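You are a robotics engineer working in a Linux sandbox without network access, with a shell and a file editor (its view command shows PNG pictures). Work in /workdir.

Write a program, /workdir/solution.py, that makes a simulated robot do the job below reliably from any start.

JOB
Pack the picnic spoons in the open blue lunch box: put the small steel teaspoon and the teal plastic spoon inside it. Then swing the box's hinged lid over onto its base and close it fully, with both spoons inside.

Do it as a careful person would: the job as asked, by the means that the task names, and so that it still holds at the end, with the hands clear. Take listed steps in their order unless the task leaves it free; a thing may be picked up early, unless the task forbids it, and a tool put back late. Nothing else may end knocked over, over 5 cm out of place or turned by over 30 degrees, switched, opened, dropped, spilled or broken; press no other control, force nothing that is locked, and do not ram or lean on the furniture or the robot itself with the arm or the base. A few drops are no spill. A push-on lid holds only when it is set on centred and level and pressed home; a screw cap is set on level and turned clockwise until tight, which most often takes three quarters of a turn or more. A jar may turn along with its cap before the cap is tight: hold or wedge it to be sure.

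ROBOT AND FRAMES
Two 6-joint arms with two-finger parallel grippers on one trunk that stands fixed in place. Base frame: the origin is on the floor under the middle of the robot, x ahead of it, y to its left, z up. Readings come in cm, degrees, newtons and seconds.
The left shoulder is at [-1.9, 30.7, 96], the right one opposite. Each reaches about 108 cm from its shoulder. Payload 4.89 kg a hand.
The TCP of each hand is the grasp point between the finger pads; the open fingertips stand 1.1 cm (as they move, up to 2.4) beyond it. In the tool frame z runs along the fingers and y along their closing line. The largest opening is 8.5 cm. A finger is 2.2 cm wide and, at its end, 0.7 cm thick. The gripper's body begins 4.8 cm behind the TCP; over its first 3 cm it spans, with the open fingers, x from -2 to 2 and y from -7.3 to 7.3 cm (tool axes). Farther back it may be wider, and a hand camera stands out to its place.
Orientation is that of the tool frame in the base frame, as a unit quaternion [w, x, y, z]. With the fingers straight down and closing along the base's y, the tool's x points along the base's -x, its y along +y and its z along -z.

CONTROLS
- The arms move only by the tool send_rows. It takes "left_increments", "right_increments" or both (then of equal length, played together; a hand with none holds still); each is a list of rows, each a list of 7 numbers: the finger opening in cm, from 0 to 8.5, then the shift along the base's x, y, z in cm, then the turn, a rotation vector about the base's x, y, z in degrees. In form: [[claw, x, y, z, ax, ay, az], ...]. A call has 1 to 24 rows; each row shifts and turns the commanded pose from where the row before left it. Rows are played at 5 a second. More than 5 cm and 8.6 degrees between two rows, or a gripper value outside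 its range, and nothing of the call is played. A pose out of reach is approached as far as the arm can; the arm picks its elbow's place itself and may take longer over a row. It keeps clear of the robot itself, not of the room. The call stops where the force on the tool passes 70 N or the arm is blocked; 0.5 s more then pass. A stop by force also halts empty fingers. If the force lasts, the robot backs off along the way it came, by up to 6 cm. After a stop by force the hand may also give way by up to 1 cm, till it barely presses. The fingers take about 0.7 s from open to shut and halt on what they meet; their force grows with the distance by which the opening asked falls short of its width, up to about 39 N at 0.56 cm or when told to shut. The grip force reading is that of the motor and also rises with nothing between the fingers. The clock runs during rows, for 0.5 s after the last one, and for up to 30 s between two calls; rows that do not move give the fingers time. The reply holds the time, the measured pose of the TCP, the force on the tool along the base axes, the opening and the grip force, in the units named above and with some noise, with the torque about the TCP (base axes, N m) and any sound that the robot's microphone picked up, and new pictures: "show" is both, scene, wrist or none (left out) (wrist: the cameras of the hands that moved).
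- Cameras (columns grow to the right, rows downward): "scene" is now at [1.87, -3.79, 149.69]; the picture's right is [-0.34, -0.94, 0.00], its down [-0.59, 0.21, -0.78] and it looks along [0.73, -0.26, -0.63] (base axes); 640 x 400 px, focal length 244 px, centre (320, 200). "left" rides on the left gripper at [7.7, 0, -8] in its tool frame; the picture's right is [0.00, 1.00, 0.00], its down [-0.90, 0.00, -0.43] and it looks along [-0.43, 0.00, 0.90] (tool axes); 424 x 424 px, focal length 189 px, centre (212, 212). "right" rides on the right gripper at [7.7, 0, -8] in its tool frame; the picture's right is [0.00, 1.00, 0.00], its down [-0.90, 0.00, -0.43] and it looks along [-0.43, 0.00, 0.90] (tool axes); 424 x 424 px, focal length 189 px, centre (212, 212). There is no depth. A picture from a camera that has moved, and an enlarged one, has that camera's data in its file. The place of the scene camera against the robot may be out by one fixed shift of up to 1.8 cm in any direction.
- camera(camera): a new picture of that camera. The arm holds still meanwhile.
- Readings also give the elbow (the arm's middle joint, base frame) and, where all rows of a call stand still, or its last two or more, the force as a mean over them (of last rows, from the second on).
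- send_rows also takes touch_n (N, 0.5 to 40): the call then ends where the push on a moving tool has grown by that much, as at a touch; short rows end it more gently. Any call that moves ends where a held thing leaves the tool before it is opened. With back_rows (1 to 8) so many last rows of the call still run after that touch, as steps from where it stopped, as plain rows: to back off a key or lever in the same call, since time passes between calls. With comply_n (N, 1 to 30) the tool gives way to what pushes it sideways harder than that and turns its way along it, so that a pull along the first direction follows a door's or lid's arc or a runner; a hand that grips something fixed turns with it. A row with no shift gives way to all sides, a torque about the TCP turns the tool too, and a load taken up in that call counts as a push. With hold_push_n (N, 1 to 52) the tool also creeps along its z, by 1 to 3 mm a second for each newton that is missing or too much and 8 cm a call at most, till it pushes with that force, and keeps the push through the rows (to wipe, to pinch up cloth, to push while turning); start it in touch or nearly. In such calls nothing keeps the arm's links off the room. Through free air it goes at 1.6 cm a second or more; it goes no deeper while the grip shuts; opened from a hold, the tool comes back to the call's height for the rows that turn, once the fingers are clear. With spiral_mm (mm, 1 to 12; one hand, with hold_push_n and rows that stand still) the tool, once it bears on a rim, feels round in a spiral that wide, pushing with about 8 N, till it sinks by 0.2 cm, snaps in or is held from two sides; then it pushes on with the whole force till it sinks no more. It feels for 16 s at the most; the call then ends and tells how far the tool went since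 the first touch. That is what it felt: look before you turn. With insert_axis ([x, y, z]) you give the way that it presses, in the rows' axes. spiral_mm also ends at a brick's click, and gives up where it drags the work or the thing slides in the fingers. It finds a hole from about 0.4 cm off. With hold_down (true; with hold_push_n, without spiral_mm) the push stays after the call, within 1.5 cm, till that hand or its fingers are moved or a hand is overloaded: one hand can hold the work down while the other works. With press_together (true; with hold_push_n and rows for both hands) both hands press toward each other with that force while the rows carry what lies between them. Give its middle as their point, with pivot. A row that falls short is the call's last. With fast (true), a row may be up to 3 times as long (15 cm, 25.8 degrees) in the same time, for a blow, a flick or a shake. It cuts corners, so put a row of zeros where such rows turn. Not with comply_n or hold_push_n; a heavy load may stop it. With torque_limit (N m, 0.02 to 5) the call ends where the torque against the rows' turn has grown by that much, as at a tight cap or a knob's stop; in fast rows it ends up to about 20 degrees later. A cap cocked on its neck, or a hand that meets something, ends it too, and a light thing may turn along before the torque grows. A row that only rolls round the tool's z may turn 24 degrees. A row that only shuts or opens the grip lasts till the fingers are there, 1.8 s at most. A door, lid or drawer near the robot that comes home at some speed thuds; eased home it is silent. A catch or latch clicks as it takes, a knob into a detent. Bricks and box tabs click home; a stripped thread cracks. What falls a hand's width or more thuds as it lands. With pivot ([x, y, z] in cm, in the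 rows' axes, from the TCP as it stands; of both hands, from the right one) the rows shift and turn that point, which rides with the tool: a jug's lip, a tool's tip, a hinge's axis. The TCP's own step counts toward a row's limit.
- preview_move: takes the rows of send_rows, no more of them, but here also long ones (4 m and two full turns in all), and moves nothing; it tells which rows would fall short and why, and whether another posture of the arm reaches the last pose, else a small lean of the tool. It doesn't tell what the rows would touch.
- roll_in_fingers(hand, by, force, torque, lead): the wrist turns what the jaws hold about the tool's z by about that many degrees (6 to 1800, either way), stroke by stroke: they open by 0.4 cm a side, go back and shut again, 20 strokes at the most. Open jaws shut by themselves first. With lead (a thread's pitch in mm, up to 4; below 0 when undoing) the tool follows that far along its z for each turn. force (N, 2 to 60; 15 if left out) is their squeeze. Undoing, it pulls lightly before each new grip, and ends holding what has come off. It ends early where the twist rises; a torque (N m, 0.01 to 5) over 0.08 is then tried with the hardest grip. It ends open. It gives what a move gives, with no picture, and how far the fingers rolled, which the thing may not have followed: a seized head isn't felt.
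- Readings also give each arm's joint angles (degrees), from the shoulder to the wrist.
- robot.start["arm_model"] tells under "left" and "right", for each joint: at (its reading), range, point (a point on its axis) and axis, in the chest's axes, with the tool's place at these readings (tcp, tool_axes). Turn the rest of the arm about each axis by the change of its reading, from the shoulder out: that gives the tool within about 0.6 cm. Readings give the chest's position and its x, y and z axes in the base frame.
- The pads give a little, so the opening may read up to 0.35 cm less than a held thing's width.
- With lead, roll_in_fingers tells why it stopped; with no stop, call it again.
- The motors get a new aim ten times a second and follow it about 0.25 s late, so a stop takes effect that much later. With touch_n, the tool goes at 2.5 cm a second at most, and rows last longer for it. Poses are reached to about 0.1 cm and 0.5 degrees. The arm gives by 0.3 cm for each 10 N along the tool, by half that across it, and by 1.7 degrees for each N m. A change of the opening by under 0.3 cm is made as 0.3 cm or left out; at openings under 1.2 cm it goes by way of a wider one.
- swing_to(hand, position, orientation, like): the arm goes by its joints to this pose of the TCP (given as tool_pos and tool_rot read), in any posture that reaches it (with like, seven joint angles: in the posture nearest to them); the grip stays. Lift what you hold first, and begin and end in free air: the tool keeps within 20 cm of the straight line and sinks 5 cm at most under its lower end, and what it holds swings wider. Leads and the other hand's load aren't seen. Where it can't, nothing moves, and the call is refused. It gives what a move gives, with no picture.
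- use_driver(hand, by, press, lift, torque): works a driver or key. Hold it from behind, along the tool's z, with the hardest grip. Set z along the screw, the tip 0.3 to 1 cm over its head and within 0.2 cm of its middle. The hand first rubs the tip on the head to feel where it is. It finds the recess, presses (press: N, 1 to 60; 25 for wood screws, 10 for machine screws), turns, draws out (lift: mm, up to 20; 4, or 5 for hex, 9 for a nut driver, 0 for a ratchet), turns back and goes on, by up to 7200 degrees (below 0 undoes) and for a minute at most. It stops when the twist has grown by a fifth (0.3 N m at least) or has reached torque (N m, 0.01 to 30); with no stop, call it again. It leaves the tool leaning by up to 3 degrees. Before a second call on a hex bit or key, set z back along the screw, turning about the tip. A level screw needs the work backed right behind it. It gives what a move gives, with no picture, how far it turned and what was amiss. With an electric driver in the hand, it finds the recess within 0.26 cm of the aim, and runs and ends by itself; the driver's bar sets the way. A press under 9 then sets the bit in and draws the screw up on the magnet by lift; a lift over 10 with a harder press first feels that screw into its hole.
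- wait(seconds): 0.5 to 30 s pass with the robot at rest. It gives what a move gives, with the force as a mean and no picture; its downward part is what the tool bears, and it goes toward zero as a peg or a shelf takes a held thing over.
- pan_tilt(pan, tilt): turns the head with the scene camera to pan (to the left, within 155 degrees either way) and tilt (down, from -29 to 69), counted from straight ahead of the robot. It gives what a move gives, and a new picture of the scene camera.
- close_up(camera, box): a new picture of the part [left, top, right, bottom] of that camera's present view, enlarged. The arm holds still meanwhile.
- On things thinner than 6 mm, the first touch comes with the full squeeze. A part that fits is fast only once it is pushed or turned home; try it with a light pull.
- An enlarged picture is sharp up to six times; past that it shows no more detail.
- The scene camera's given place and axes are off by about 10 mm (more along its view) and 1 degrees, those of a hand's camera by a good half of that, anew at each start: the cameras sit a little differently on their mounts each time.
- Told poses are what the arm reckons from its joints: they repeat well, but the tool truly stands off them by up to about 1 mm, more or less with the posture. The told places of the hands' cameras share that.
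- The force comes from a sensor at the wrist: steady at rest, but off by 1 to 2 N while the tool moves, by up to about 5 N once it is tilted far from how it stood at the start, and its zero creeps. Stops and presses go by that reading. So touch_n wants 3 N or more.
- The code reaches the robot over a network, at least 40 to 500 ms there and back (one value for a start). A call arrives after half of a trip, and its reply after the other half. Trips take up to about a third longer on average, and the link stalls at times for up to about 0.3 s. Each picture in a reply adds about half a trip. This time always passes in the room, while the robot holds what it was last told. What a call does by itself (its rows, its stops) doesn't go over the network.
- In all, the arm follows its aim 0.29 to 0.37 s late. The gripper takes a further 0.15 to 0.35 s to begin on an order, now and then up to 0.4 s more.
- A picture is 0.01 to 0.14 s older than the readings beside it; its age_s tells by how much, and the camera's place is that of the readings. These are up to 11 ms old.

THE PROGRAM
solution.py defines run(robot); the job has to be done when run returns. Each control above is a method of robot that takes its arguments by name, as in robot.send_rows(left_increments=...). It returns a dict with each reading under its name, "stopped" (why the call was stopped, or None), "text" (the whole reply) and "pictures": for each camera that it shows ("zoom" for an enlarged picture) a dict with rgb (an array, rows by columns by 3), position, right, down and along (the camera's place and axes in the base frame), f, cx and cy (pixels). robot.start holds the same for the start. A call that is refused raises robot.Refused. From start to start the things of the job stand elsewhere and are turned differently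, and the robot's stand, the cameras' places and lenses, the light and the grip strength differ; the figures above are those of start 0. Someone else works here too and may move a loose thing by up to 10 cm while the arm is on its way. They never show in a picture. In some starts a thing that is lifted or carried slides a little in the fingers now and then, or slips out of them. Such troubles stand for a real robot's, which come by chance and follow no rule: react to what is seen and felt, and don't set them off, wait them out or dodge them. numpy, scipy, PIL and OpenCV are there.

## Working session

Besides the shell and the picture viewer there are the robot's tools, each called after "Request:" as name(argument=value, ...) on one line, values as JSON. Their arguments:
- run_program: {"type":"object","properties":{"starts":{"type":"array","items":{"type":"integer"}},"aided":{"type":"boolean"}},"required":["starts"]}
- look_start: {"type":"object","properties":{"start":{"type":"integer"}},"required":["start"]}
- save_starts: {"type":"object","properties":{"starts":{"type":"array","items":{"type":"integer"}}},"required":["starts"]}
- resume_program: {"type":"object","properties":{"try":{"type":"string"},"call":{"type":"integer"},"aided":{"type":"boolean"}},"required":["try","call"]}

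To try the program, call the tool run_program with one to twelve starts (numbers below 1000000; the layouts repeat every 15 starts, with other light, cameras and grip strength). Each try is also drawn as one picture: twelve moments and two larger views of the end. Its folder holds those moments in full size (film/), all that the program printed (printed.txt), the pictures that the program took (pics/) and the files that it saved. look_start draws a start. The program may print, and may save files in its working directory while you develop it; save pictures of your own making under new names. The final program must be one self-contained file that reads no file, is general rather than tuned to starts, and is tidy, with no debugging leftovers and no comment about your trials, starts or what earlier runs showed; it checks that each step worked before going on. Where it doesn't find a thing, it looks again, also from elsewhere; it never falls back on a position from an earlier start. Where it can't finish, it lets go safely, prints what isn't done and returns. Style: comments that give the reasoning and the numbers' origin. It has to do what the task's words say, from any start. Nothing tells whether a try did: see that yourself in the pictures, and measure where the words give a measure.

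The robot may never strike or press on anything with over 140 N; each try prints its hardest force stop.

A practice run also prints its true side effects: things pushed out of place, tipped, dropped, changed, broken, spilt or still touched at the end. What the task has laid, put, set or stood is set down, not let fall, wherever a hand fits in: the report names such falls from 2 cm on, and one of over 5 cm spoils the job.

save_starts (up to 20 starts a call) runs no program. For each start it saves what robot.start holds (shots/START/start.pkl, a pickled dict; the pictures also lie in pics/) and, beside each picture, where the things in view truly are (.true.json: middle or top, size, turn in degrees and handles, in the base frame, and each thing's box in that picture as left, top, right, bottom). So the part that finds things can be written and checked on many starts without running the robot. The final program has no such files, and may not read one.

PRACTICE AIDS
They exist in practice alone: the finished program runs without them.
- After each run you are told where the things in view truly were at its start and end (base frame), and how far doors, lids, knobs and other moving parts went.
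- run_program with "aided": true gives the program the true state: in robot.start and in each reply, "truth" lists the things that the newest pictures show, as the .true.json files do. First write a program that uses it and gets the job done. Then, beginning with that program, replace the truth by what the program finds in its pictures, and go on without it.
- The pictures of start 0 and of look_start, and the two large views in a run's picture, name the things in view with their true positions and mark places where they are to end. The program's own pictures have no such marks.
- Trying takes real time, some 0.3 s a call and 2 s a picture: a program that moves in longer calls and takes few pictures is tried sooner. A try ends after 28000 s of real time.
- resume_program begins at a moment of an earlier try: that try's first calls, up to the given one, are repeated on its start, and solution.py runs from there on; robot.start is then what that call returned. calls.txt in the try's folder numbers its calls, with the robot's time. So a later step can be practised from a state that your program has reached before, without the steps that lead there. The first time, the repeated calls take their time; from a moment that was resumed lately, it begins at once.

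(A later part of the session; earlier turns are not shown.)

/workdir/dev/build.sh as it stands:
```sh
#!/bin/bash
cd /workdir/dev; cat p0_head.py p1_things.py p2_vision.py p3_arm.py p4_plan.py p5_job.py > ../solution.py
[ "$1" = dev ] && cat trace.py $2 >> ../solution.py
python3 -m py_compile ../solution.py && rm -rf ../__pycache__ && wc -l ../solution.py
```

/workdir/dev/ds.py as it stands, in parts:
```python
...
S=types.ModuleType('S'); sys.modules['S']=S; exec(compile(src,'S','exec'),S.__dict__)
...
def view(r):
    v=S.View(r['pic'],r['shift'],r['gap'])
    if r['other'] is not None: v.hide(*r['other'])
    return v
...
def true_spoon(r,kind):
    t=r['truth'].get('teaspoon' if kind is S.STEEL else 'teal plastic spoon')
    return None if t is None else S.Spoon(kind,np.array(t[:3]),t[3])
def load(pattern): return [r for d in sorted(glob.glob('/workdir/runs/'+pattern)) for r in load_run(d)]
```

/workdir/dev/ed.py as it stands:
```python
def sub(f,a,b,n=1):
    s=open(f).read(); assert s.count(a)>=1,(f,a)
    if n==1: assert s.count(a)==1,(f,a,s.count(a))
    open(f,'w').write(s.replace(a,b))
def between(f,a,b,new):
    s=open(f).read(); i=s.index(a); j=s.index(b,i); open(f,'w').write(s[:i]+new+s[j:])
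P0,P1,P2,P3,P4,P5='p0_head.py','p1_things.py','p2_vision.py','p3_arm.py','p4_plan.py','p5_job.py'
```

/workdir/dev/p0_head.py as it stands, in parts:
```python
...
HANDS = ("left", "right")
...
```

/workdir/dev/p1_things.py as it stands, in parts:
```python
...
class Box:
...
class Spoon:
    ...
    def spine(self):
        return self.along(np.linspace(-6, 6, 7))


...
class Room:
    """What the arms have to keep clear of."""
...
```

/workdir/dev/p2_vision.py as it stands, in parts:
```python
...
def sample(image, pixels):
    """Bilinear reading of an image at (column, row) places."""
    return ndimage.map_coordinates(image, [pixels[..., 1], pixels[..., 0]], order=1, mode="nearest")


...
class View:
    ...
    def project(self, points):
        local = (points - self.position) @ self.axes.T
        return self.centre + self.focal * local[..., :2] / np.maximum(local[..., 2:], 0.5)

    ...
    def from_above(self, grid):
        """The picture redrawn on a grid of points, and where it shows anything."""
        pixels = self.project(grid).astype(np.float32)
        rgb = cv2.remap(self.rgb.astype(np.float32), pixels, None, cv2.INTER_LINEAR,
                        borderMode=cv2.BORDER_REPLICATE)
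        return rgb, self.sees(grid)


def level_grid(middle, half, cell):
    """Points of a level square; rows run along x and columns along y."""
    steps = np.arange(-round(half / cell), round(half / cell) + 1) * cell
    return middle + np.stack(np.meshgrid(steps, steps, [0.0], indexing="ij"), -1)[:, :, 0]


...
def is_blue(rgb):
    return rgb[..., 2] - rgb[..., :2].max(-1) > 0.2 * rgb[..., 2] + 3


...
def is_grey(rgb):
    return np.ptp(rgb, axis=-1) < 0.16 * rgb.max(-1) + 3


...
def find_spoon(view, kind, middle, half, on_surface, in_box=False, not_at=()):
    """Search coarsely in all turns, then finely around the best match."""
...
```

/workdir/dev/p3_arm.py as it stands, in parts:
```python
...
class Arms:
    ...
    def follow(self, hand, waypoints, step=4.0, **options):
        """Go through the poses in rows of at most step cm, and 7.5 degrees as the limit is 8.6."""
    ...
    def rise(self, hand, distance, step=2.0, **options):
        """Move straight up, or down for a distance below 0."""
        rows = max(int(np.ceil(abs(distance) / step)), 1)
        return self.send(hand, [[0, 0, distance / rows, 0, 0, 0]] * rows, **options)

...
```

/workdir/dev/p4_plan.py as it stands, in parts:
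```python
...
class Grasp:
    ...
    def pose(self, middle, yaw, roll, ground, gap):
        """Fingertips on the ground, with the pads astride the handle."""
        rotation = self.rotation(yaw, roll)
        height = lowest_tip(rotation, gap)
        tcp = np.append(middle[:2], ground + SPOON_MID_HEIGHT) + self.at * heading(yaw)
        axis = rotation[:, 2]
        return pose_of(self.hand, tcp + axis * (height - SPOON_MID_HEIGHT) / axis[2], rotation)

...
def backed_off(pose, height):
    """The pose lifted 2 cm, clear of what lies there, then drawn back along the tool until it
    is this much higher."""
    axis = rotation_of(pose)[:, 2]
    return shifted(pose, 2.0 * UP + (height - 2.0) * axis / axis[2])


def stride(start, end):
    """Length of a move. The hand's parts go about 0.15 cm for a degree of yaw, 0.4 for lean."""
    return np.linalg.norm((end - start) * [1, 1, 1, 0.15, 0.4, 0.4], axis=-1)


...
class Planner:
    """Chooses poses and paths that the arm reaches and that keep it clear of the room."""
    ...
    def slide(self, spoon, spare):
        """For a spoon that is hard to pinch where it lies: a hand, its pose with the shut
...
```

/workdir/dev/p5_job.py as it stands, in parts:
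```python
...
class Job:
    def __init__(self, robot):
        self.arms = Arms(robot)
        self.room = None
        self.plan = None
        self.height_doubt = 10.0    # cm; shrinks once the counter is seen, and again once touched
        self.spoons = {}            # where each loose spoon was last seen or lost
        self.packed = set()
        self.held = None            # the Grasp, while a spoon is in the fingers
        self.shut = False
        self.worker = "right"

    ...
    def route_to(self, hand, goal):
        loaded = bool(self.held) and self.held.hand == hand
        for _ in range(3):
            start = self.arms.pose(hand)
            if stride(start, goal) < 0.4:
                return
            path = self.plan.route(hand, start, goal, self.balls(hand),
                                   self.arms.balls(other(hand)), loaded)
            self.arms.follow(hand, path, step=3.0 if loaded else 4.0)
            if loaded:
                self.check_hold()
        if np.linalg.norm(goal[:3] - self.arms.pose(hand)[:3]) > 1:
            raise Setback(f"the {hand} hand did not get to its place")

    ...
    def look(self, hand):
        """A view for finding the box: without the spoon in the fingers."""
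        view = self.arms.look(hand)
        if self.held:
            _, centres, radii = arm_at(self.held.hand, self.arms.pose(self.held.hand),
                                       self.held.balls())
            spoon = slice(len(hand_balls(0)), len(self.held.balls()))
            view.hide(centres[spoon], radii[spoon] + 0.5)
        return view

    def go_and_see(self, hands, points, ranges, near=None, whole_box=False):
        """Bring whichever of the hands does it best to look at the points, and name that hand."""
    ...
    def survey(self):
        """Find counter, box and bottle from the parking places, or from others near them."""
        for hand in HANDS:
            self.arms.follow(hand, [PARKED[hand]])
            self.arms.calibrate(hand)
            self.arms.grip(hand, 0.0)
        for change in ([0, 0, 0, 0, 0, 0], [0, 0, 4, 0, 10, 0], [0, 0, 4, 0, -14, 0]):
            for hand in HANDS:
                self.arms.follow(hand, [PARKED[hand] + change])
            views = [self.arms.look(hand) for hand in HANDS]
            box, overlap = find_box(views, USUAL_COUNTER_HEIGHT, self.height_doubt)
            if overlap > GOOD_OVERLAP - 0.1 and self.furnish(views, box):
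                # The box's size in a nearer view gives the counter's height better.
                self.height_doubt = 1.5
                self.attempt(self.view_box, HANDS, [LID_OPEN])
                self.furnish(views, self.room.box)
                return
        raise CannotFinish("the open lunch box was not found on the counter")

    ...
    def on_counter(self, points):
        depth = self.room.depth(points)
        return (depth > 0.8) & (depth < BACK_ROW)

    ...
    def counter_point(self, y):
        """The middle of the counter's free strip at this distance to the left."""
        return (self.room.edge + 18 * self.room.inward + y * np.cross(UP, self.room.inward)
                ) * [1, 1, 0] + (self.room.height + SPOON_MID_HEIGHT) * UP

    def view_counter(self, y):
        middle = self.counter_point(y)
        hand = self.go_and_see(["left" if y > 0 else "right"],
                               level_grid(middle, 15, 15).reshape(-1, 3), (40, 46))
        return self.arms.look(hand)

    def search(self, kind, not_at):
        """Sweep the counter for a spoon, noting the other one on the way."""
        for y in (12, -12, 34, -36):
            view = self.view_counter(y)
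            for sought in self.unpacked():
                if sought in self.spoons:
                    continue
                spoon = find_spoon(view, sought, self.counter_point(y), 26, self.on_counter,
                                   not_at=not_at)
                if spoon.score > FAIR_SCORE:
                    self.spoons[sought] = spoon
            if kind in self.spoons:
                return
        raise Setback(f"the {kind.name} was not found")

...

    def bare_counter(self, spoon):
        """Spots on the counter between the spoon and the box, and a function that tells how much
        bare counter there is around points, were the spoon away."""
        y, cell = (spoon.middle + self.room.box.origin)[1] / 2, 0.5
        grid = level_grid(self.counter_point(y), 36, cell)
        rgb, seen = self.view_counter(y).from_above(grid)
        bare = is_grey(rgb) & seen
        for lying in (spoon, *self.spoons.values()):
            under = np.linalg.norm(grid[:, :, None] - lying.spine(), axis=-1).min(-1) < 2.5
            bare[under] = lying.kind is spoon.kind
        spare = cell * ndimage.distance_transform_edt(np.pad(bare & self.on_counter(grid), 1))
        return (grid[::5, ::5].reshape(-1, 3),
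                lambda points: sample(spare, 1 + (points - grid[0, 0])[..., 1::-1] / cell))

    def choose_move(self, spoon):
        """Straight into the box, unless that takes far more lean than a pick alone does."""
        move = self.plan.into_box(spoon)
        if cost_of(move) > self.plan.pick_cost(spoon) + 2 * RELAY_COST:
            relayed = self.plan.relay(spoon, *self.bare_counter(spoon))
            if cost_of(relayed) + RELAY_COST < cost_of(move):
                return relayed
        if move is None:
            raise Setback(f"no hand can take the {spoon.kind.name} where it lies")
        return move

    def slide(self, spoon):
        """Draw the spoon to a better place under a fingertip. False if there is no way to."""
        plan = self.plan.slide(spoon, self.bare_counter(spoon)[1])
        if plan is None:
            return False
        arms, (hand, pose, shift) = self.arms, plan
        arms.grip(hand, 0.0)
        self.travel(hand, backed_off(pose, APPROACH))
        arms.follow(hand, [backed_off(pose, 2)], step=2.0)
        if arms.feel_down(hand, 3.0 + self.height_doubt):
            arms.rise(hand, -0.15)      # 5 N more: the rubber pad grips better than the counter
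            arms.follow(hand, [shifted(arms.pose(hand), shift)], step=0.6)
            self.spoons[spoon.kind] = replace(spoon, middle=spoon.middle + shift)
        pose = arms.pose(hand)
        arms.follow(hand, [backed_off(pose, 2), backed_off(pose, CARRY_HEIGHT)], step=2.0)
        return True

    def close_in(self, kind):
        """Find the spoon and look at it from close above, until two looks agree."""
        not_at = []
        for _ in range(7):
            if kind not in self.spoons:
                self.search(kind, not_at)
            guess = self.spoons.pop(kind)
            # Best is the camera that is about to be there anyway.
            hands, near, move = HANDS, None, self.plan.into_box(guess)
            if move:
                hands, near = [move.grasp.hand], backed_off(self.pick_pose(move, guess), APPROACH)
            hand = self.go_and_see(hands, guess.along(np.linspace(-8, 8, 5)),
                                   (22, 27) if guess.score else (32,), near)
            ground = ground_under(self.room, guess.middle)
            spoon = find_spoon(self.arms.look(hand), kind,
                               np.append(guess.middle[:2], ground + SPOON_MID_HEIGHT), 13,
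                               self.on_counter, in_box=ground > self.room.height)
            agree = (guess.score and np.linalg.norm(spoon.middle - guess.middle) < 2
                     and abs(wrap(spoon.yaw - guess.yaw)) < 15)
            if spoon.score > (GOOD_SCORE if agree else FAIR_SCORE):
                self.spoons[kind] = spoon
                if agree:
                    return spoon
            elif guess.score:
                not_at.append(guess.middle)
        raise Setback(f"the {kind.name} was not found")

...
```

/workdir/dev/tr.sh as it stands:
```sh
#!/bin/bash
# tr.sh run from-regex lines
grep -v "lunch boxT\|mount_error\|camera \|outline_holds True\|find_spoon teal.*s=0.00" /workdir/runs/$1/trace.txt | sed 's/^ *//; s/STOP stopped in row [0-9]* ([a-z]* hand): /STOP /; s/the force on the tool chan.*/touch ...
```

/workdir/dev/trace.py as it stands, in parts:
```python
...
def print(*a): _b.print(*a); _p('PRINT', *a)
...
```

```bash
cd /workdir/dev; ./tr.sh 012_start4 "^slide t 204" 18;  ./tr.sh 012_start4 "^slide t 276" 16; grep -m3 "find_front\|find_bottle" ../runs/012_start4/trace.txt
cat > t8.py <<'E'
from ds import *
import time
np.set_printoptions(precision=1,suppress=True)
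D=[r for r in load('012_start4') if r['step']=='bare_counter']
class R: start={f'{h}_finger_gap':0 for h in S.HANDS}
ims=[]
for r in D[:4]:
  J=S.Job(R); J.room=S.Room(np.array(r['edge'][:3]),np.array(r['edge'][3:]),90.93,S.Box(np.array([92.4,-13.4,91.1]),-101.1,105),np.array([101.3,-49.7,111.8])); J.plan=S.Planner(J.room)
  sp=S.Spoon(S.STEEL,np.array([92,4.3,91.6]),-103,1)
  J.spoons={S.STEEL:sp,S.TEAL:true_spoon(r,S.TEAL)}
  v=view(r); J.view_counter=lambda y: v
  spots,spare=J.bare_counter(sp); print(r['n'],r['hand'],r['tcp'],J.plan.slide(sp,spare))
  g=S.level_grid(np.array([92,5,91.6]),32,0.2); rgb,seen=v.from_above(g)
  ims.append(np.vstack([rgb.clip(0,255),np.dstack([spare(g)*40]*3).clip(0,255)]))
Image.fromarray(np.hstack(ims).astype('uint8')).save('../v/a.png')
E
python3 t8.py
```

```text
slide t 204.3
bare_counter t 204.3
#85 t208.3 r n5 [77.45, -2.88, 117.51] Fz -1.1 gap 0.0  
#87 t211.6 l n1 [44.92, 32.07, 125.94] Fz 0.1 gap 0.0  
#88 t217.9 r n24 [45.05, -42.05, 125.91] Fz -1.4 gap 0.0  
#89 t222.1 l n16 [91.65, 9.97, 104.09] Fz -0.1 gap 0.0  
#90 t223.9 l n5 [93.15, 7.44, 96.18] Fz 0.0 gap 0.0  
#91 t226.4 l n11 [93.15, 7.46, 94.13] Fz 0.9 gap 0.0 STOP touch
TRUE teaspoon [91.9, 4.1, 91.7] -105.0 4
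#92 t227.4 l n1 [93.15, 7.45, 94.1] Fz 3.3 gap 0.0  
TRUE teaspoon [91.9, 4.1, 91.7] -105.0 5
#93 t232.1 l n20 [87.17, 17.88, 93.99] Fz -0.3 gap 0.0  
TRUE teaspoon [91.7, 4.2, 91.7] -105.0 18
#94 t233.6 l n4 [86.13, 19.62, 101.24] Fz -0.3 gap 0.0  
#95 t237.5 l n14 [44.93, 31.79, 125.98] Fz -0.1 gap 0.0  
#96 t243.0 r n24 [70.98, -3.94, 109.55] Fz -0.3 gap 0.0  
#97 t245.4 r n8 [79.57, 8.85, 104.14] Fz 0.2 gap 0.0  
find_spoon stee[91.7  4.3 91.6] -104 s=0.83
slide t 276.7
bare_counter t 276.7
#110 t279.8 r n6 [77.42, -3.12, 117.67] Fz -1.4 gap 0.0  
#112 t286.4 r n24 [45.04, -41.88, 126.09] Fz -0.7 gap 0.0  
#113 t289.9 l n14 [91.44, 10.0, 104.28] Fz -0.2 gap 0.0  
#114 t291.6 l n5 [92.91, 7.46, 96.16] Fz 0.3 gap 0.0  
#115 t294.1 l n11 [92.91, 7.45, 94.11] Fz 1.1 gap 0.0 STOP touch
TRUE teaspoon [91.8, 4.2, 91.7] -105.0 15
#116 t295.0 l n1 [92.91, 7.45, 94.1] Fz 2.1 gap 0.0  
TRUE teaspoon [91.8, 4.2, 91.7] -105.0 14
#117 t299.7 l n20 [86.92, 17.86, 93.97] Fz -0.2 gap 0.0  
TRUE teaspoon [86.8, 13.1, 91.7] -101.0 18
#118 t301.2 l n4 [85.88, 19.56, 101.26] Fz -0.7 gap 0.0  
#119 t305.2 l n14 [45.02, 31.96, 125.96] Fz -0.5 gap 0.0  
#120 t310.7 r n24 [70.77, -3.71, 109.52] Fz 0.0 gap 0.0  
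#121 t313.2 r n8 [79.26, 9.04, 104.06] Fz -0.3 gap 0.0  
    find_front_edge [78.5  0.  90.8] [ 1.  -0.1  0. ] 0.0s
    find_bottle [100.8 -49.7 111.8] 0.0s
    find_front_edge [78.4  0.  90.9] [ 1.  -0.1  0. ] 0.0s
20 right [ 81.7  -7.6 126.7] None
22 right [ 84.9 -10.6 115.3] None
27 left [ 85.2  12.3 120.2] ('left', array([ 93. ,   7.5,  94.1,   0. ,  10. , -17.3]), array([-6.9,  4. ,  0. ]))
43 right [ 84.2 -14.6 119.9] None
```

View /workdir/v/a.png

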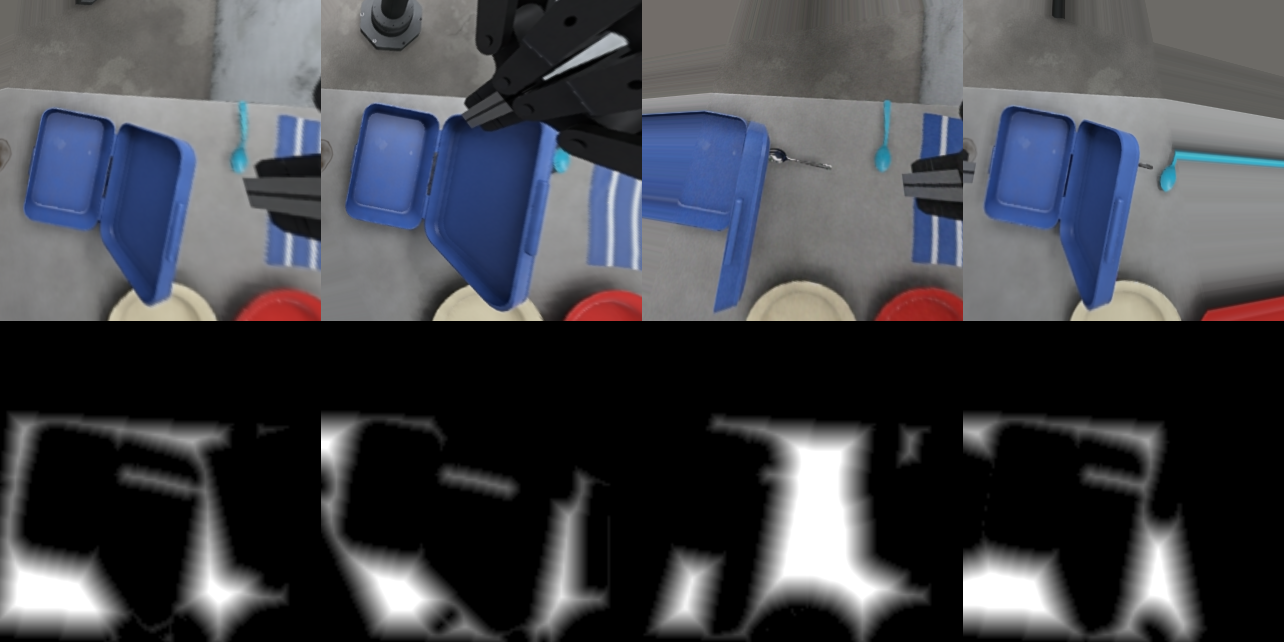

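```bash
cd /workdir/dev; python3 - <<'E'
from ed import *
between(P5,"    def bare_counter(","    def choose_move",'''    def bare_counter(self, spoon):
        """Spots on the counter between the spoon and the box, and a function that tells how much
        bare counter there is around points, were the spoon away. It is bare where two thirds of
        the views so far show grey; blue has no vote, as the lid may be in the way."""
        cell = 0.5
        grid = level_grid(self.counter_point((spoon.middle + self.room.box.origin)[1] / 2), 36, cell)
        bare = sum((seen & ~is_blue(rgb)) * np.where(is_grey(rgb), 1, -2)
                   for rgb, seen in (view.from_above(grid) for view in self.views)) > 0
        for lying in (spoon, *self.spoons.values()):
            under = np.linalg.norm(grid[:, :, None] - lying.spine(), axis=-1).min(-1) < 2.5
            bare[under] = lying.kind is spoon.kind
        spare = cell * ndimage.distance_transform_edt(np.pad(bare & self.on_counter(grid), 1))
        return (grid[::5, ::5].reshape(-1, 3),
                lambda points: sample(spare, 1 + (points - grid[0, 0])[..., 1::-1] / cell))

''')
sub(P5,'''        """A view for finding the box: without the spoon in the fingers."""
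        view = self.arms.look(hand)''','''        """A new view from the hand, without the spoon in the fingers."""
        view = self.arms.look(hand)
        self.views.append(view)''')
sub(P5,"        self.packed = set()\n        self.held","        self.views = []\n        self.packed = set()\n        self.held")
sub(P5,"views = [self.arms.look(hand) for hand in HANDS]","views = [self.look(hand) for hand in HANDS]")
sub(P5,"        return self.arms.look(hand)\n","        return self.look(hand)\n")
sub(P5,"            view = self.arms.look(hand)\n            if not","            view = self.look(hand)\n            if not")
sub(P5,"find_spoon(self.arms.look(hand), kind","find_spoon(self.look(hand), kind")
between(P5,"    def view_counter(","    def search(","")
sub(P5,"""            view = self.view_counter(y)
""","""            middle = self.counter_point(y)
            view = self.look(self.go_and_see(["left" if y > 0 else "right"],
                                             level_grid(middle, 15, 15).reshape(-1, 3), (40, 46)))
""")
sub(P5,"""find_spoon(view, sought, self.counter_point(y), 26, self.on_counter,
                                   not_at=not_at)""","find_spoon(view, sought, middle, 26, self.on_counter, not_at=not_at)")
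sub(P5,"""            arms.rise(hand, -0.15)      # 5 N more: the rubber pad grips better than the counter
""","""            # The pad grips better than the counter. A spoon rocks down by about 2 mm under it,
            # so 4 mm more leave a push of 6 to 13 N.
            arms.rise(hand, -0.4)
""")
E
grep -n "shifted(arms.pose(hand), shift)" p5_job.py; grep -n "def send" -A12 p3_arm.py | head -5
```

```text
247:            arms.follow(hand, [shifted(arms.pose(hand), shift)], step=0.6)
124:    def send(self, hand, steps, **options):
125-        """Play steps [x, y, z, ax, ay, az]. False if something stopped them."""
126-        rows = [[float(self.gap[hand]), *map(float, step)] for step in steps]
127-        for first in range(0, len(rows), 24):
128-            self.reading = self.robot.send_rows(**{f"{hand}_increments": rows[first:first + 24]},
```

```bash
cd /workdir/dev; python3 - <<'E'
from ed import *
sub(P5,"""            if stride(start, goal) < 0.4:
                return
""","""            if stride(start, goal) < 0.4:
                return
            if start[2] < self.room.height + 6:     # a stop has left the fingers among the spoons
                self.arms.follow(hand, [backed_off(start, 2), backed_off(start, 5)], step=1.0)
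                start = self.arms.pose(hand)
""")
E
./build.sh dev
```

```text
1603 ../solution.py
```

Request:
run_program(starts=[34,49,27,28,29,30,31,32,33,35], aided=true)

```text
start 34: the program ran to its end; ended at 251 s after 104 calls; force stops 0; side effects: none; picture: runs/013_start34/film.png
truly, at the start (base frame, cm): teaspoon middle [91.9, 4.1, 91.7], turned -105.0 degrees; lunch box top [92.3, -13.2, 91.4], turned -11.0 degrees; teal plastic spoon middle [87.1, 21.3, 91.6], turned -6.0 degrees; lunch box lid middle [94.4, -2.3, 102.0], turned to 105.0 degrees (shut 0.0, open 105.0)
truly, at the end (base frame, cm): lunch box lid middle [92.2, -13.4, 97.7], turned to -0.0 degrees (shut 0.0, open 105.0)
truly, parts that move: lunch box lid turns from 0 (shut) to 105 (open) degrees: 105 at the start, -0 to 105 on the way, -0 at the end; top dish cupboard drawer slides from 0 (shut) to 475 (open) mm: 0 at the start, 0 to 0 on the way, 0 at the end; second dish cupboard drawer slides from 0 (shut) to 475 (open) mm: 0 at the start, 0 to 0 on the way, 0 at the end; left dish cupboard cupboard door turns from 0 (shut) to 94 (open) degrees: 0 at the start, 0 to 0 on the way, 0 at the end
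Done: both spoons are in the lunch box and its lid is latched.

start 49: the program ran to its end; ended at 378 s after 153 calls; force stops 0; side effects: none; picture: runs/013_start49/film.png
truly, at the start (base frame, cm): teaspoon middle [91.9, 4.1, 91.7], turned -105.0 degrees; lunch box top [92.3, -13.3, 91.4], turned -11.0 degrees; teal plastic spoon middle [87.1, 21.3, 91.6], turned -6.0 degrees; lunch box lid middle [94.4, -2.3, 102.0], turned to 105.0 degrees (shut 0.0, open 105.0)
truly, at the end (base frame, cm): lunch box lid middle [92.2, -13.5, 97.7], turned to -0.0 degrees (shut 0.0, open 105.0)
truly, parts that move: lunch box lid turns from 0 (shut) to 105 (open) degrees: 105 at the start, -0 to 105 on the way, -0 at the end; top dish cupboard drawer slides from 0 (shut) to 475 (open) mm: 0 at the start, 0 to 0 on the way, 0 at the end; second dish cupboard drawer slides from 0 (shut) to 475 (open) mm: 0 at the start, 0 to 0 on the way, 0 at the end; left dish cupboard cupboard door turns from 0 (shut) to 94 (open) degrees: 0 at the start, 0 to 0 on the way, 0 at the end
Trying again: the steel teaspoon slipped out of the fingers.
Trying again: the fingers missed the steel teaspoon.
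Trying again: the steel teaspoon slipped out of the fingers.
Done: both spoons are in the lunch box and its lid is latched.

start 27: the program ran to its end; ended at 298 s after 132 calls; force stops 0; side effects: none; picture: runs/013_start27/film.png
truly, at the start (base frame, cm): teaspoon middle [87.8, 23.4, 91.7], turned -58.0 degrees; lunch box top [89.4, -17.7, 91.4], turned -31.0 degrees; teal plastic spoon middle [81.0, 3.5, 91.7], turned -169.0 degrees; lunch box lid middle [95.1, -8.1, 102.0], turned to 105.0 degrees (shut 0.0, open 105.0)
truly, at the end (base frame, cm): lunch box lid middle [89.3, -17.9, 97.7], turned to -0.0 degrees (shut 0.0, open 105.0)
truly, parts that move: lunch box lid turns from 0 (shut) to 105 (open) degrees: 105 at the start, -0 to 105 on the way, -0 at the end; top dish cupboard drawer slides from 0 (shut) to 475 (open) mm: 0 at the start, 0 to 0 on the way, 0 at the end; second dish cupboard drawer slides from 0 (shut) to 475 (open) mm: 0 at the start, 0 to 0 on the way, 0 at the end; left dish cupboard cupboard door turns from 0 (shut) to 94 (open) degrees: 0 at the start, 0 to 0 on the way, 0 at the end
Trying again: the fingers missed the steel teaspoon.
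Done: both spoons are in the lunch box and its lid is latched.

start 28: the program ran to its end; ended at 285 s after 120 calls; force stops 0; side effects: none; picture: runs/013_start28/film.png
truly, at the start (base frame, cm): teaspoon middle [58.9, 14.6, 91.7], turned -93.0 degrees; lunch box top [79.1, -9.6, 91.4], turned -137.0 degrees; teal plastic spoon middle [65.7, 30.6, 91.7], turned -80.0 degrees; lunch box lid middle [86.7, -17.8, 102.0], turned to 105.0 degrees (shut 0.0, open 105.0)
truly, at the end (base frame, cm): lunch box lid middle [78.9, -9.5, 97.7], turned to -0.0 degrees (shut 0.0, open 105.0); lid middle [82.4, -32.3, 112.0], turned 179.0 degrees
truly, parts that move: lunch box lid turns from 0 (shut) to 105 (open) degrees: 105 at the start, -0 to 105 on the way, -0 at the end; left dish cupboard cupboard door turns from 0 (shut) to 94 (open) degrees: 0 at the start, 0 to 0 on the way, 0 at the end; top dish cupboard drawer slides from 0 (shut) to 475 (open) mm: 0 at the start, 0 to 0 on the way, 0 at the end; second dish cupboard drawer slides from 0 (shut) to 475 (open) mm: 0 at the start, 0 to 0 on the way, 0 at the end
Trying again: the fingers missed the steel teaspoon.
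Done: both spoons are in the lunch box and its lid is latched.

start 29: the program ran to its end; ended at 392 s after 153 calls; force stops 0; side effects: none; picture: runs/013_start29/film.png
truly, at the start (base frame, cm): teaspoon middle [70.3, 2.6, 91.7], turned -16.0 degrees; lunch box top [66.0, -15.4, 91.4], turned -65.0 degrees; teal plastic spoon middle [74.3, 15.5, 91.7], turned -150.0 degrees; lunch box lid middle [76.1, -10.6, 102.0], turned to 105.0 degrees (shut 0.0, open 105.0); lunch box middle [66.0, -15.4, 93.1], turned -65.0 degrees; lid middle [79.4, -55.9, 112.0], turned 177.0 degrees
truly, at the end (base frame, cm): teaspoon middle [77.4, -4.1, 91.7], turned -19.0 degrees; lunch box top [66.0, -15.4, 91.4], turned -65.0 degrees; teal plastic spoon middle [64.1, -16.2, 92.1], turned -66.0 degrees; lunch box lid middle [76.1, -10.6, 102.0], turned to 105.0 degrees (shut 0.0, open 105.0); lid middle [79.4, -55.9, 112.0], turned 177.0 degrees
truly, parts that move: lunch box lid turns from 0 (shut) to 105 (open) degrees: 105 at the start, 105 to 105 on the way, 105 at the end; top dish cupboard drawer slides from 0 (shut) to 475 (open) mm: 0 at the start, 0 to 0 on the way, 0 at the end; second dish cupboard drawer slides from 0 (shut) to 475 (open) mm: 0 at the start, 0 to 0 on the way, 0 at the end; left dish cupboard cupboard door turns from 0 (shut) to 94 (open) degrees: 0 at the start, 0 to 0 on the way, 0 at the end
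Trying again: the fingers missed the steel teaspoon.
Trying again: the steel teaspoon was not found.
Trying again: the steel teaspoon was not found.
Trying again: the steel teaspoon was not found.
Trying again: the steel teaspoon was not found.
Trying again: the steel teaspoon was not found.
Trying again: the steel teaspoon was not found.
Trying again: the steel teaspoon was not found.
Stopped: the steel teaspoon could not be got into the box.
Not done: the steel teaspoon is not in the box; the lid is not shut.

start 30: the program ran to its end; ended at 391 s after 172 calls; force stops 0; side effects: none; picture: runs/013_start30/film.png
truly, at the start (base frame, cm): teaspoon middle [73.6, -5.1, 91.7], turned -99.0 degrees; lunch box top [69.8, -27.3, 91.4], turned 123.0 degrees; teal plastic spoon middle [58.9, 21.0, 91.7], turned -127.0 degrees; lunch box lid middle [60.4, -33.3, 102.0], turned to 105.0 degrees (shut 0.0, open 105.0); lid middle [82.7, -44.5, 112.0], turned -177.0 degrees; lunch box middle [69.8, -27.3, 93.1], turned 123.0 degrees; water bottle middle [82.7, -44.5, 101.6], turned -177.0 degrees
truly, at the end (base frame, cm): teaspoon middle [69.0, -17.8, 94.7], turned -65.0 degrees; lunch box top [69.8, -27.3, 91.4], turned 123.0 degrees; teal plastic spoon middle [71.5, -26.2, 92.1], turned -58.0 degrees; lunch box lid middle [60.4, -33.3, 102.0], turned to 105.0 degrees (shut 0.0, open 105.0); lid middle [82.7, -44.5, 112.0], turned -177.0 degrees; lunch box middle [69.8, -27.3, 93.1], turned 123.0 degrees
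truly, parts that move: lunch box lid turns from 0 (shut) to 105 (open) degrees: 105 at the start, 105 to 105 on the way, 105 at the end; left dish cupboard cupboard door turns from 0 (shut) to 94 (open) degrees: 0 at the start, 0 to 0 on the way, 0 at the end; top dish cupboard drawer slides from 0 (shut) to 475 (open) mm: 0 at the start, 0 to 0 on the way, 0 at the end; second dish cupboard drawer slides from 0 (shut) to 475 (open) mm: 0 at the start, 0 to 0 on the way, 0 at the end
Trying again: the fingers missed the steel teaspoon.
Trying again: the teal spoon slipped out of the fingers.
Trying again: the steel teaspoon slipped out of the fingers.
Trying again: the steel teaspoon was not found.
Trying again: the steel teaspoon was not found.
Trying again: the steel teaspoon was not found.
Trying again: the steel teaspoon was not found.
Trying again: the steel teaspoon was not found.
Trying again: the steel teaspoon was not found.
Stopped: the steel teaspoon could not be got into the box.
Not done: the steel teaspoon is not in the box; the lid is not shut.

start 31: the program ran to its end; ended at 149 s after 74 calls; force stops 0; side effects: none; picture: runs/013_start31/film.png
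truly, at the start (base frame, cm): teaspoon middle [69.4, 21.5, 91.7], turned -175.0 degrees; lunch box top [65.9, -5.2, 91.4], turned -176.0 degrees; teal plastic spoon middle [72.2, 30.4, 91.7], turned -179.0 degrees; lunch box lid middle [66.7, -16.4, 102.0], turned to 105.0 degrees (shut 0.0, open 105.0)
truly, at the end (base frame, cm): teal plastic spoon middle [65.9, -3.1, 92.1], turned -177.0 degrees; lunch box lid middle [65.8, -5.0, 97.7], turned to -0.0 degrees (shut 0.0, open 105.0)
truly, parts that move: lunch box lid turns from 0 (shut) to 105 (open) degrees: 105 at the start, -0 to 105 on the way, -0 at the end; top dish cupboard drawer slides from 0 (shut) to 475 (open) mm: 0 at the start, 0 to 0 on the way, 0 at the end; second dish cupboard drawer slides from 0 (shut) to 475 (open) mm: 0 at the start, 0 to 0 on the way, 0 at the end; left dish cupboard cupboard door turns from 0 (shut) to 94 (open) degrees: 0 at the start, 0 to 0 on the way, 0 at the end
Done: both spoons are in the lunch box and its lid is latched.

start 32: the program ran to its end; ended at 264 s after 121 calls; force stops 0; side effects: none; picture: runs/013_start32/film.png
truly, at the start (base frame, cm): teaspoon middle [58.4, 6.5, 91.7], turned -42.0 degrees; lunch box top [80.9, -24.5, 91.4], turned -23.0 degrees; teal plastic spoon middle [64.2, 28.6, 91.7], turned -168.0 degrees; lunch box lid middle [85.3, -14.2, 102.0], turned to 105.0 degrees (shut 0.0, open 105.0)
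truly, at the end (base frame, cm): lunch box lid middle [80.8, -24.6, 97.7], turned to -0.0 degrees (shut 0.0, open 105.0); lid middle [81.0, -41.4, 112.0], turned -178.0 degrees; water bottle middle [81.0, -41.4, 101.6], turned -178.0 degrees
truly, parts that move: lunch box lid turns from 0 (shut) to 105 (open) degrees: 105 at the start, -0 to 105 on the way, -0 at the end; top dish cupboard drawer slides from 0 (shut) to 475 (open) mm: 0 at the start, 0 to 0 on the way, 0 at the end; left dish cupboard cupboard door turns from 0 (shut) to 94 (open) degrees: 0 at the start, 0 to 0 on the way, 0 at the end; second dish cupboard drawer slides from 0 (shut) to 475 (open) mm: 0 at the start, 0 to 0 on the way, 0 at the end
Trying again: the teal spoon slipped out of the fingers.
Trying again: the teal spoon slipped out of the fingers.
Done: both spoons are in the lunch box and its lid is latched.

start 33: the program ran to its end; ended at 199 s after 93 calls; force stops 0; side effects: none; picture: runs/013_start33/film.png
truly, at the start (base frame, cm): teaspoon middle [72.7, 8.2, 91.7], turned 64.0 degrees; teal plastic spoon middle [81.9, 23.0, 91.7], turned -140.0 degrees; lunch box lid middle [66.2, -21.5, 102.0], turned to 105.0 degrees (shut 0.0, open 105.0)
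truly, at the end (base frame, cm): lunch box lid middle [77.3, -19.0, 97.7], turned to -0.0 degrees (shut 0.0, open 105.0)
truly, parts that move: lunch box lid turns from 0 (shut) to 105 (open) degrees: 105 at the start, -0 to 105 on the way, -0 at the end; top dish cupboard drawer slides from 0 (shut) to 475 (open) mm: 0 at the start, 0 to 0 on the way, 0 at the end; left dish cupboard cupboard door turns from 0 (shut) to 94 (open) degrees: 0 at the start, 0 to 0 on the way, 0 at the end; second dish cupboard drawer slides from 0 (shut) to 475 (open) mm: 0 at the start, 0 to 0 on the way, 0 at the end
Done: both spoons are in the lunch box and its lid is latched.

start 35: the program ran to its end; ended at 316 s after 135 calls; force stops 0; side effects: none; picture: runs/013_start35/film.png
truly, at the start (base frame, cm): teaspoon middle [78.4, 6.6, 91.7], turned -37.0 degrees; lunch box top [89.5, -17.3, 91.4], turned -35.0 degrees; teal plastic spoon middle [69.0, 22.3, 91.7], turned 165.0 degrees; lunch box lid middle [96.0, -8.2, 102.0], turned to 105.0 degrees (shut 0.0, open 105.0)
truly, at the end (base frame, cm): lunch box lid middle [89.5, -17.5, 97.7], turned to -0.0 degrees (shut 0.0, open 105.0)
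truly, parts that move: lunch box lid turns from 0 (shut) to 105 (open) degrees: 105 at the start, 0 to 105 on the way, -0 at the end; top dish cupboard drawer slides from 0 (shut) to 475 (open) mm: 0 at the start, 0 to 0 on the way, 0 at the end; second dish cupboard drawer slides from 0 (shut) to 475 (open) mm: 0 at the start, 0 to 0 on the way, 0 at the end; left dish cupboard cupboard door turns from 0 (shut) to 94 (open) degrees: 0 at the start, 0 to 0 on the way, 0 at the end
Trying again: the fingers missed the steel teaspoon.
Done: both spoons are in the lunch box and its lid is latched.
```

```bash
cd /workdir/dev; ls ../runs/013_start29/film | tail -4; ./tr.sh 013_start30 "^pack" 900 | grep -B8 -A14 "steel teaspoon slipped" | head -40; python3 holds.py '01[23]_*'
cat > t11.py <<'E'
from ds import *
ims=[]
for run in ('013_start29','013_start30'):
    D=load(run); row=[]
    sp=true_spoon(D[-1],S.STEEL); D=[r for r in D if np.linalg.norm(true_spoon(r,S.STEEL).middle-sp.middle)<1]
    for r in D[:7]:
        v=view(r); x,y=v.project(sp.middle).astype(int); im=np.pad(r['pic']['rgb'],((100,100),(100,100),(0,0)))
        x,y=np.clip([x,y],0,423); row.append(im[y:y+200,x:x+200]); print(r['n'],r['step'],r['hand'],np.round(v.position))
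    ims.append(np.hstack(row))
Image.fromarray(np.vstack(ims)).save('../v/a.png')
E
python3 t11.py
```

```text
08_230s.png
09_270s.png
10_345s.png
11_392s.png
#51 t95.2 r n1 [67.06, -0.16, 93.48] Fz -0.3 gap 0.71  
TRUE teaspoon [66.9, -1.5, 91.7] -98.0 13
#52 t97.6 r n8 [67.07, -0.17, 100.79] Fz -0.4 gap 0.71  
TRUE teaspoon [66.9, -1.5, 99.0] -98.0 13
put_in_box t 97.6
#53 t99.8 r n10 [67.66, -20.13, 100.75] Fz -0.5 gap 0.0 STOP the held thing left the tool; the commanded  
TRUE teaspoon [68.4, -17.7, 94.7] -69.0 28
TRUE lunch box [69.8, -27.3, 93.2] 123.0 0
PRINT Trying again: the steel teaspoon slipped out of the fingers.
#54 t101.5 r n4 [72.07, -32.09, 110.04] Fz -0.5 gap 0.0  
find_box box[ 69.8 -27.5  91.1] 32.5 lid 106 0.98
find_spoon stee[ 68.8 -17.8  92.2] -74 s=0.58
take_stock -> None  0 h=90.93
pack t 101.5
#56 t107.3 r n12 [70.89, -2.37, 115.52] Fz -0.2 gap 0.0  
find_spoon teal[66.5  8.8 91.6] -101 s=0.97
#58 t112.8 r n15 [65.36, 2.99, 105.63] Fz -0.1 gap 0.0  
find_spoon teal[66.1  8.6 91.6] -101 s=0.98
choose_move -> move 21 right at-1.5 f0 p0 r0,0.0 None  0 h=90.93
pick t 112.8
#60 t116.2 r n1 [65.37, 2.98, 105.64] Fz -0.1 gap 3.19  
#61 t117.3 r n2 [66.3, 10.09, 103.4] Fz -0.3 gap 3.19  
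#62 t119.1 r n5 [66.35, 10.13, 95.22] Fz -0.2 gap 3.19  
012_start1 teas | teal
012_start2 teas | teal | teal
012_start4 teal | teas | teas
012_start7 teas | teal
013_start27 teas | teal | teas | teas
013_start28 teal | teal | teas
013_start29 teal
013_start30 teal SLIP@put_in_box t6 d33 z7.2 | teas SLIP@put_in_box t5 d27 z7.2 | teal
013_start31 teas | teal
013_start32 teas | teal | teal SLIP@pick t2 d6 z5.8 | teal SLIP@pick t2 d6 z6.1 | teal
013_start33 teas | teal | teal
013_start34 teas | teas | teal
013_start35 teal | teal | teas | teas
013_start49 teas SLIP@put_on_counter t5 d9 z7.3 | teal | teas | teas SLIP@pick t2 d5 z4.7 | teas
28 pick left [ 60. -13. 117.]
30 pack left [ 73.  14. 114.]
38 put_in_box left [ 69. -21. 108.]
39 put_in_box right [ 35. -47. 128.]
46 set_down left [ 67. -17. 118.]
50 pack right [ 64.   4. 118.]
53 search left [ 49.  26. 127.]
55 put_in_box right [ 69. -26. 118.]
57 pack right [ 64.  -2. 123.]
59 pack right [ 67.  10. 113.]
68 put_in_box left [ 36.  38. 129.]
69 put_in_box right [ 66. -20. 109.]
75 set_down right [ 69. -26. 118.]
77 pack right [ 68. -15. 114.]
```

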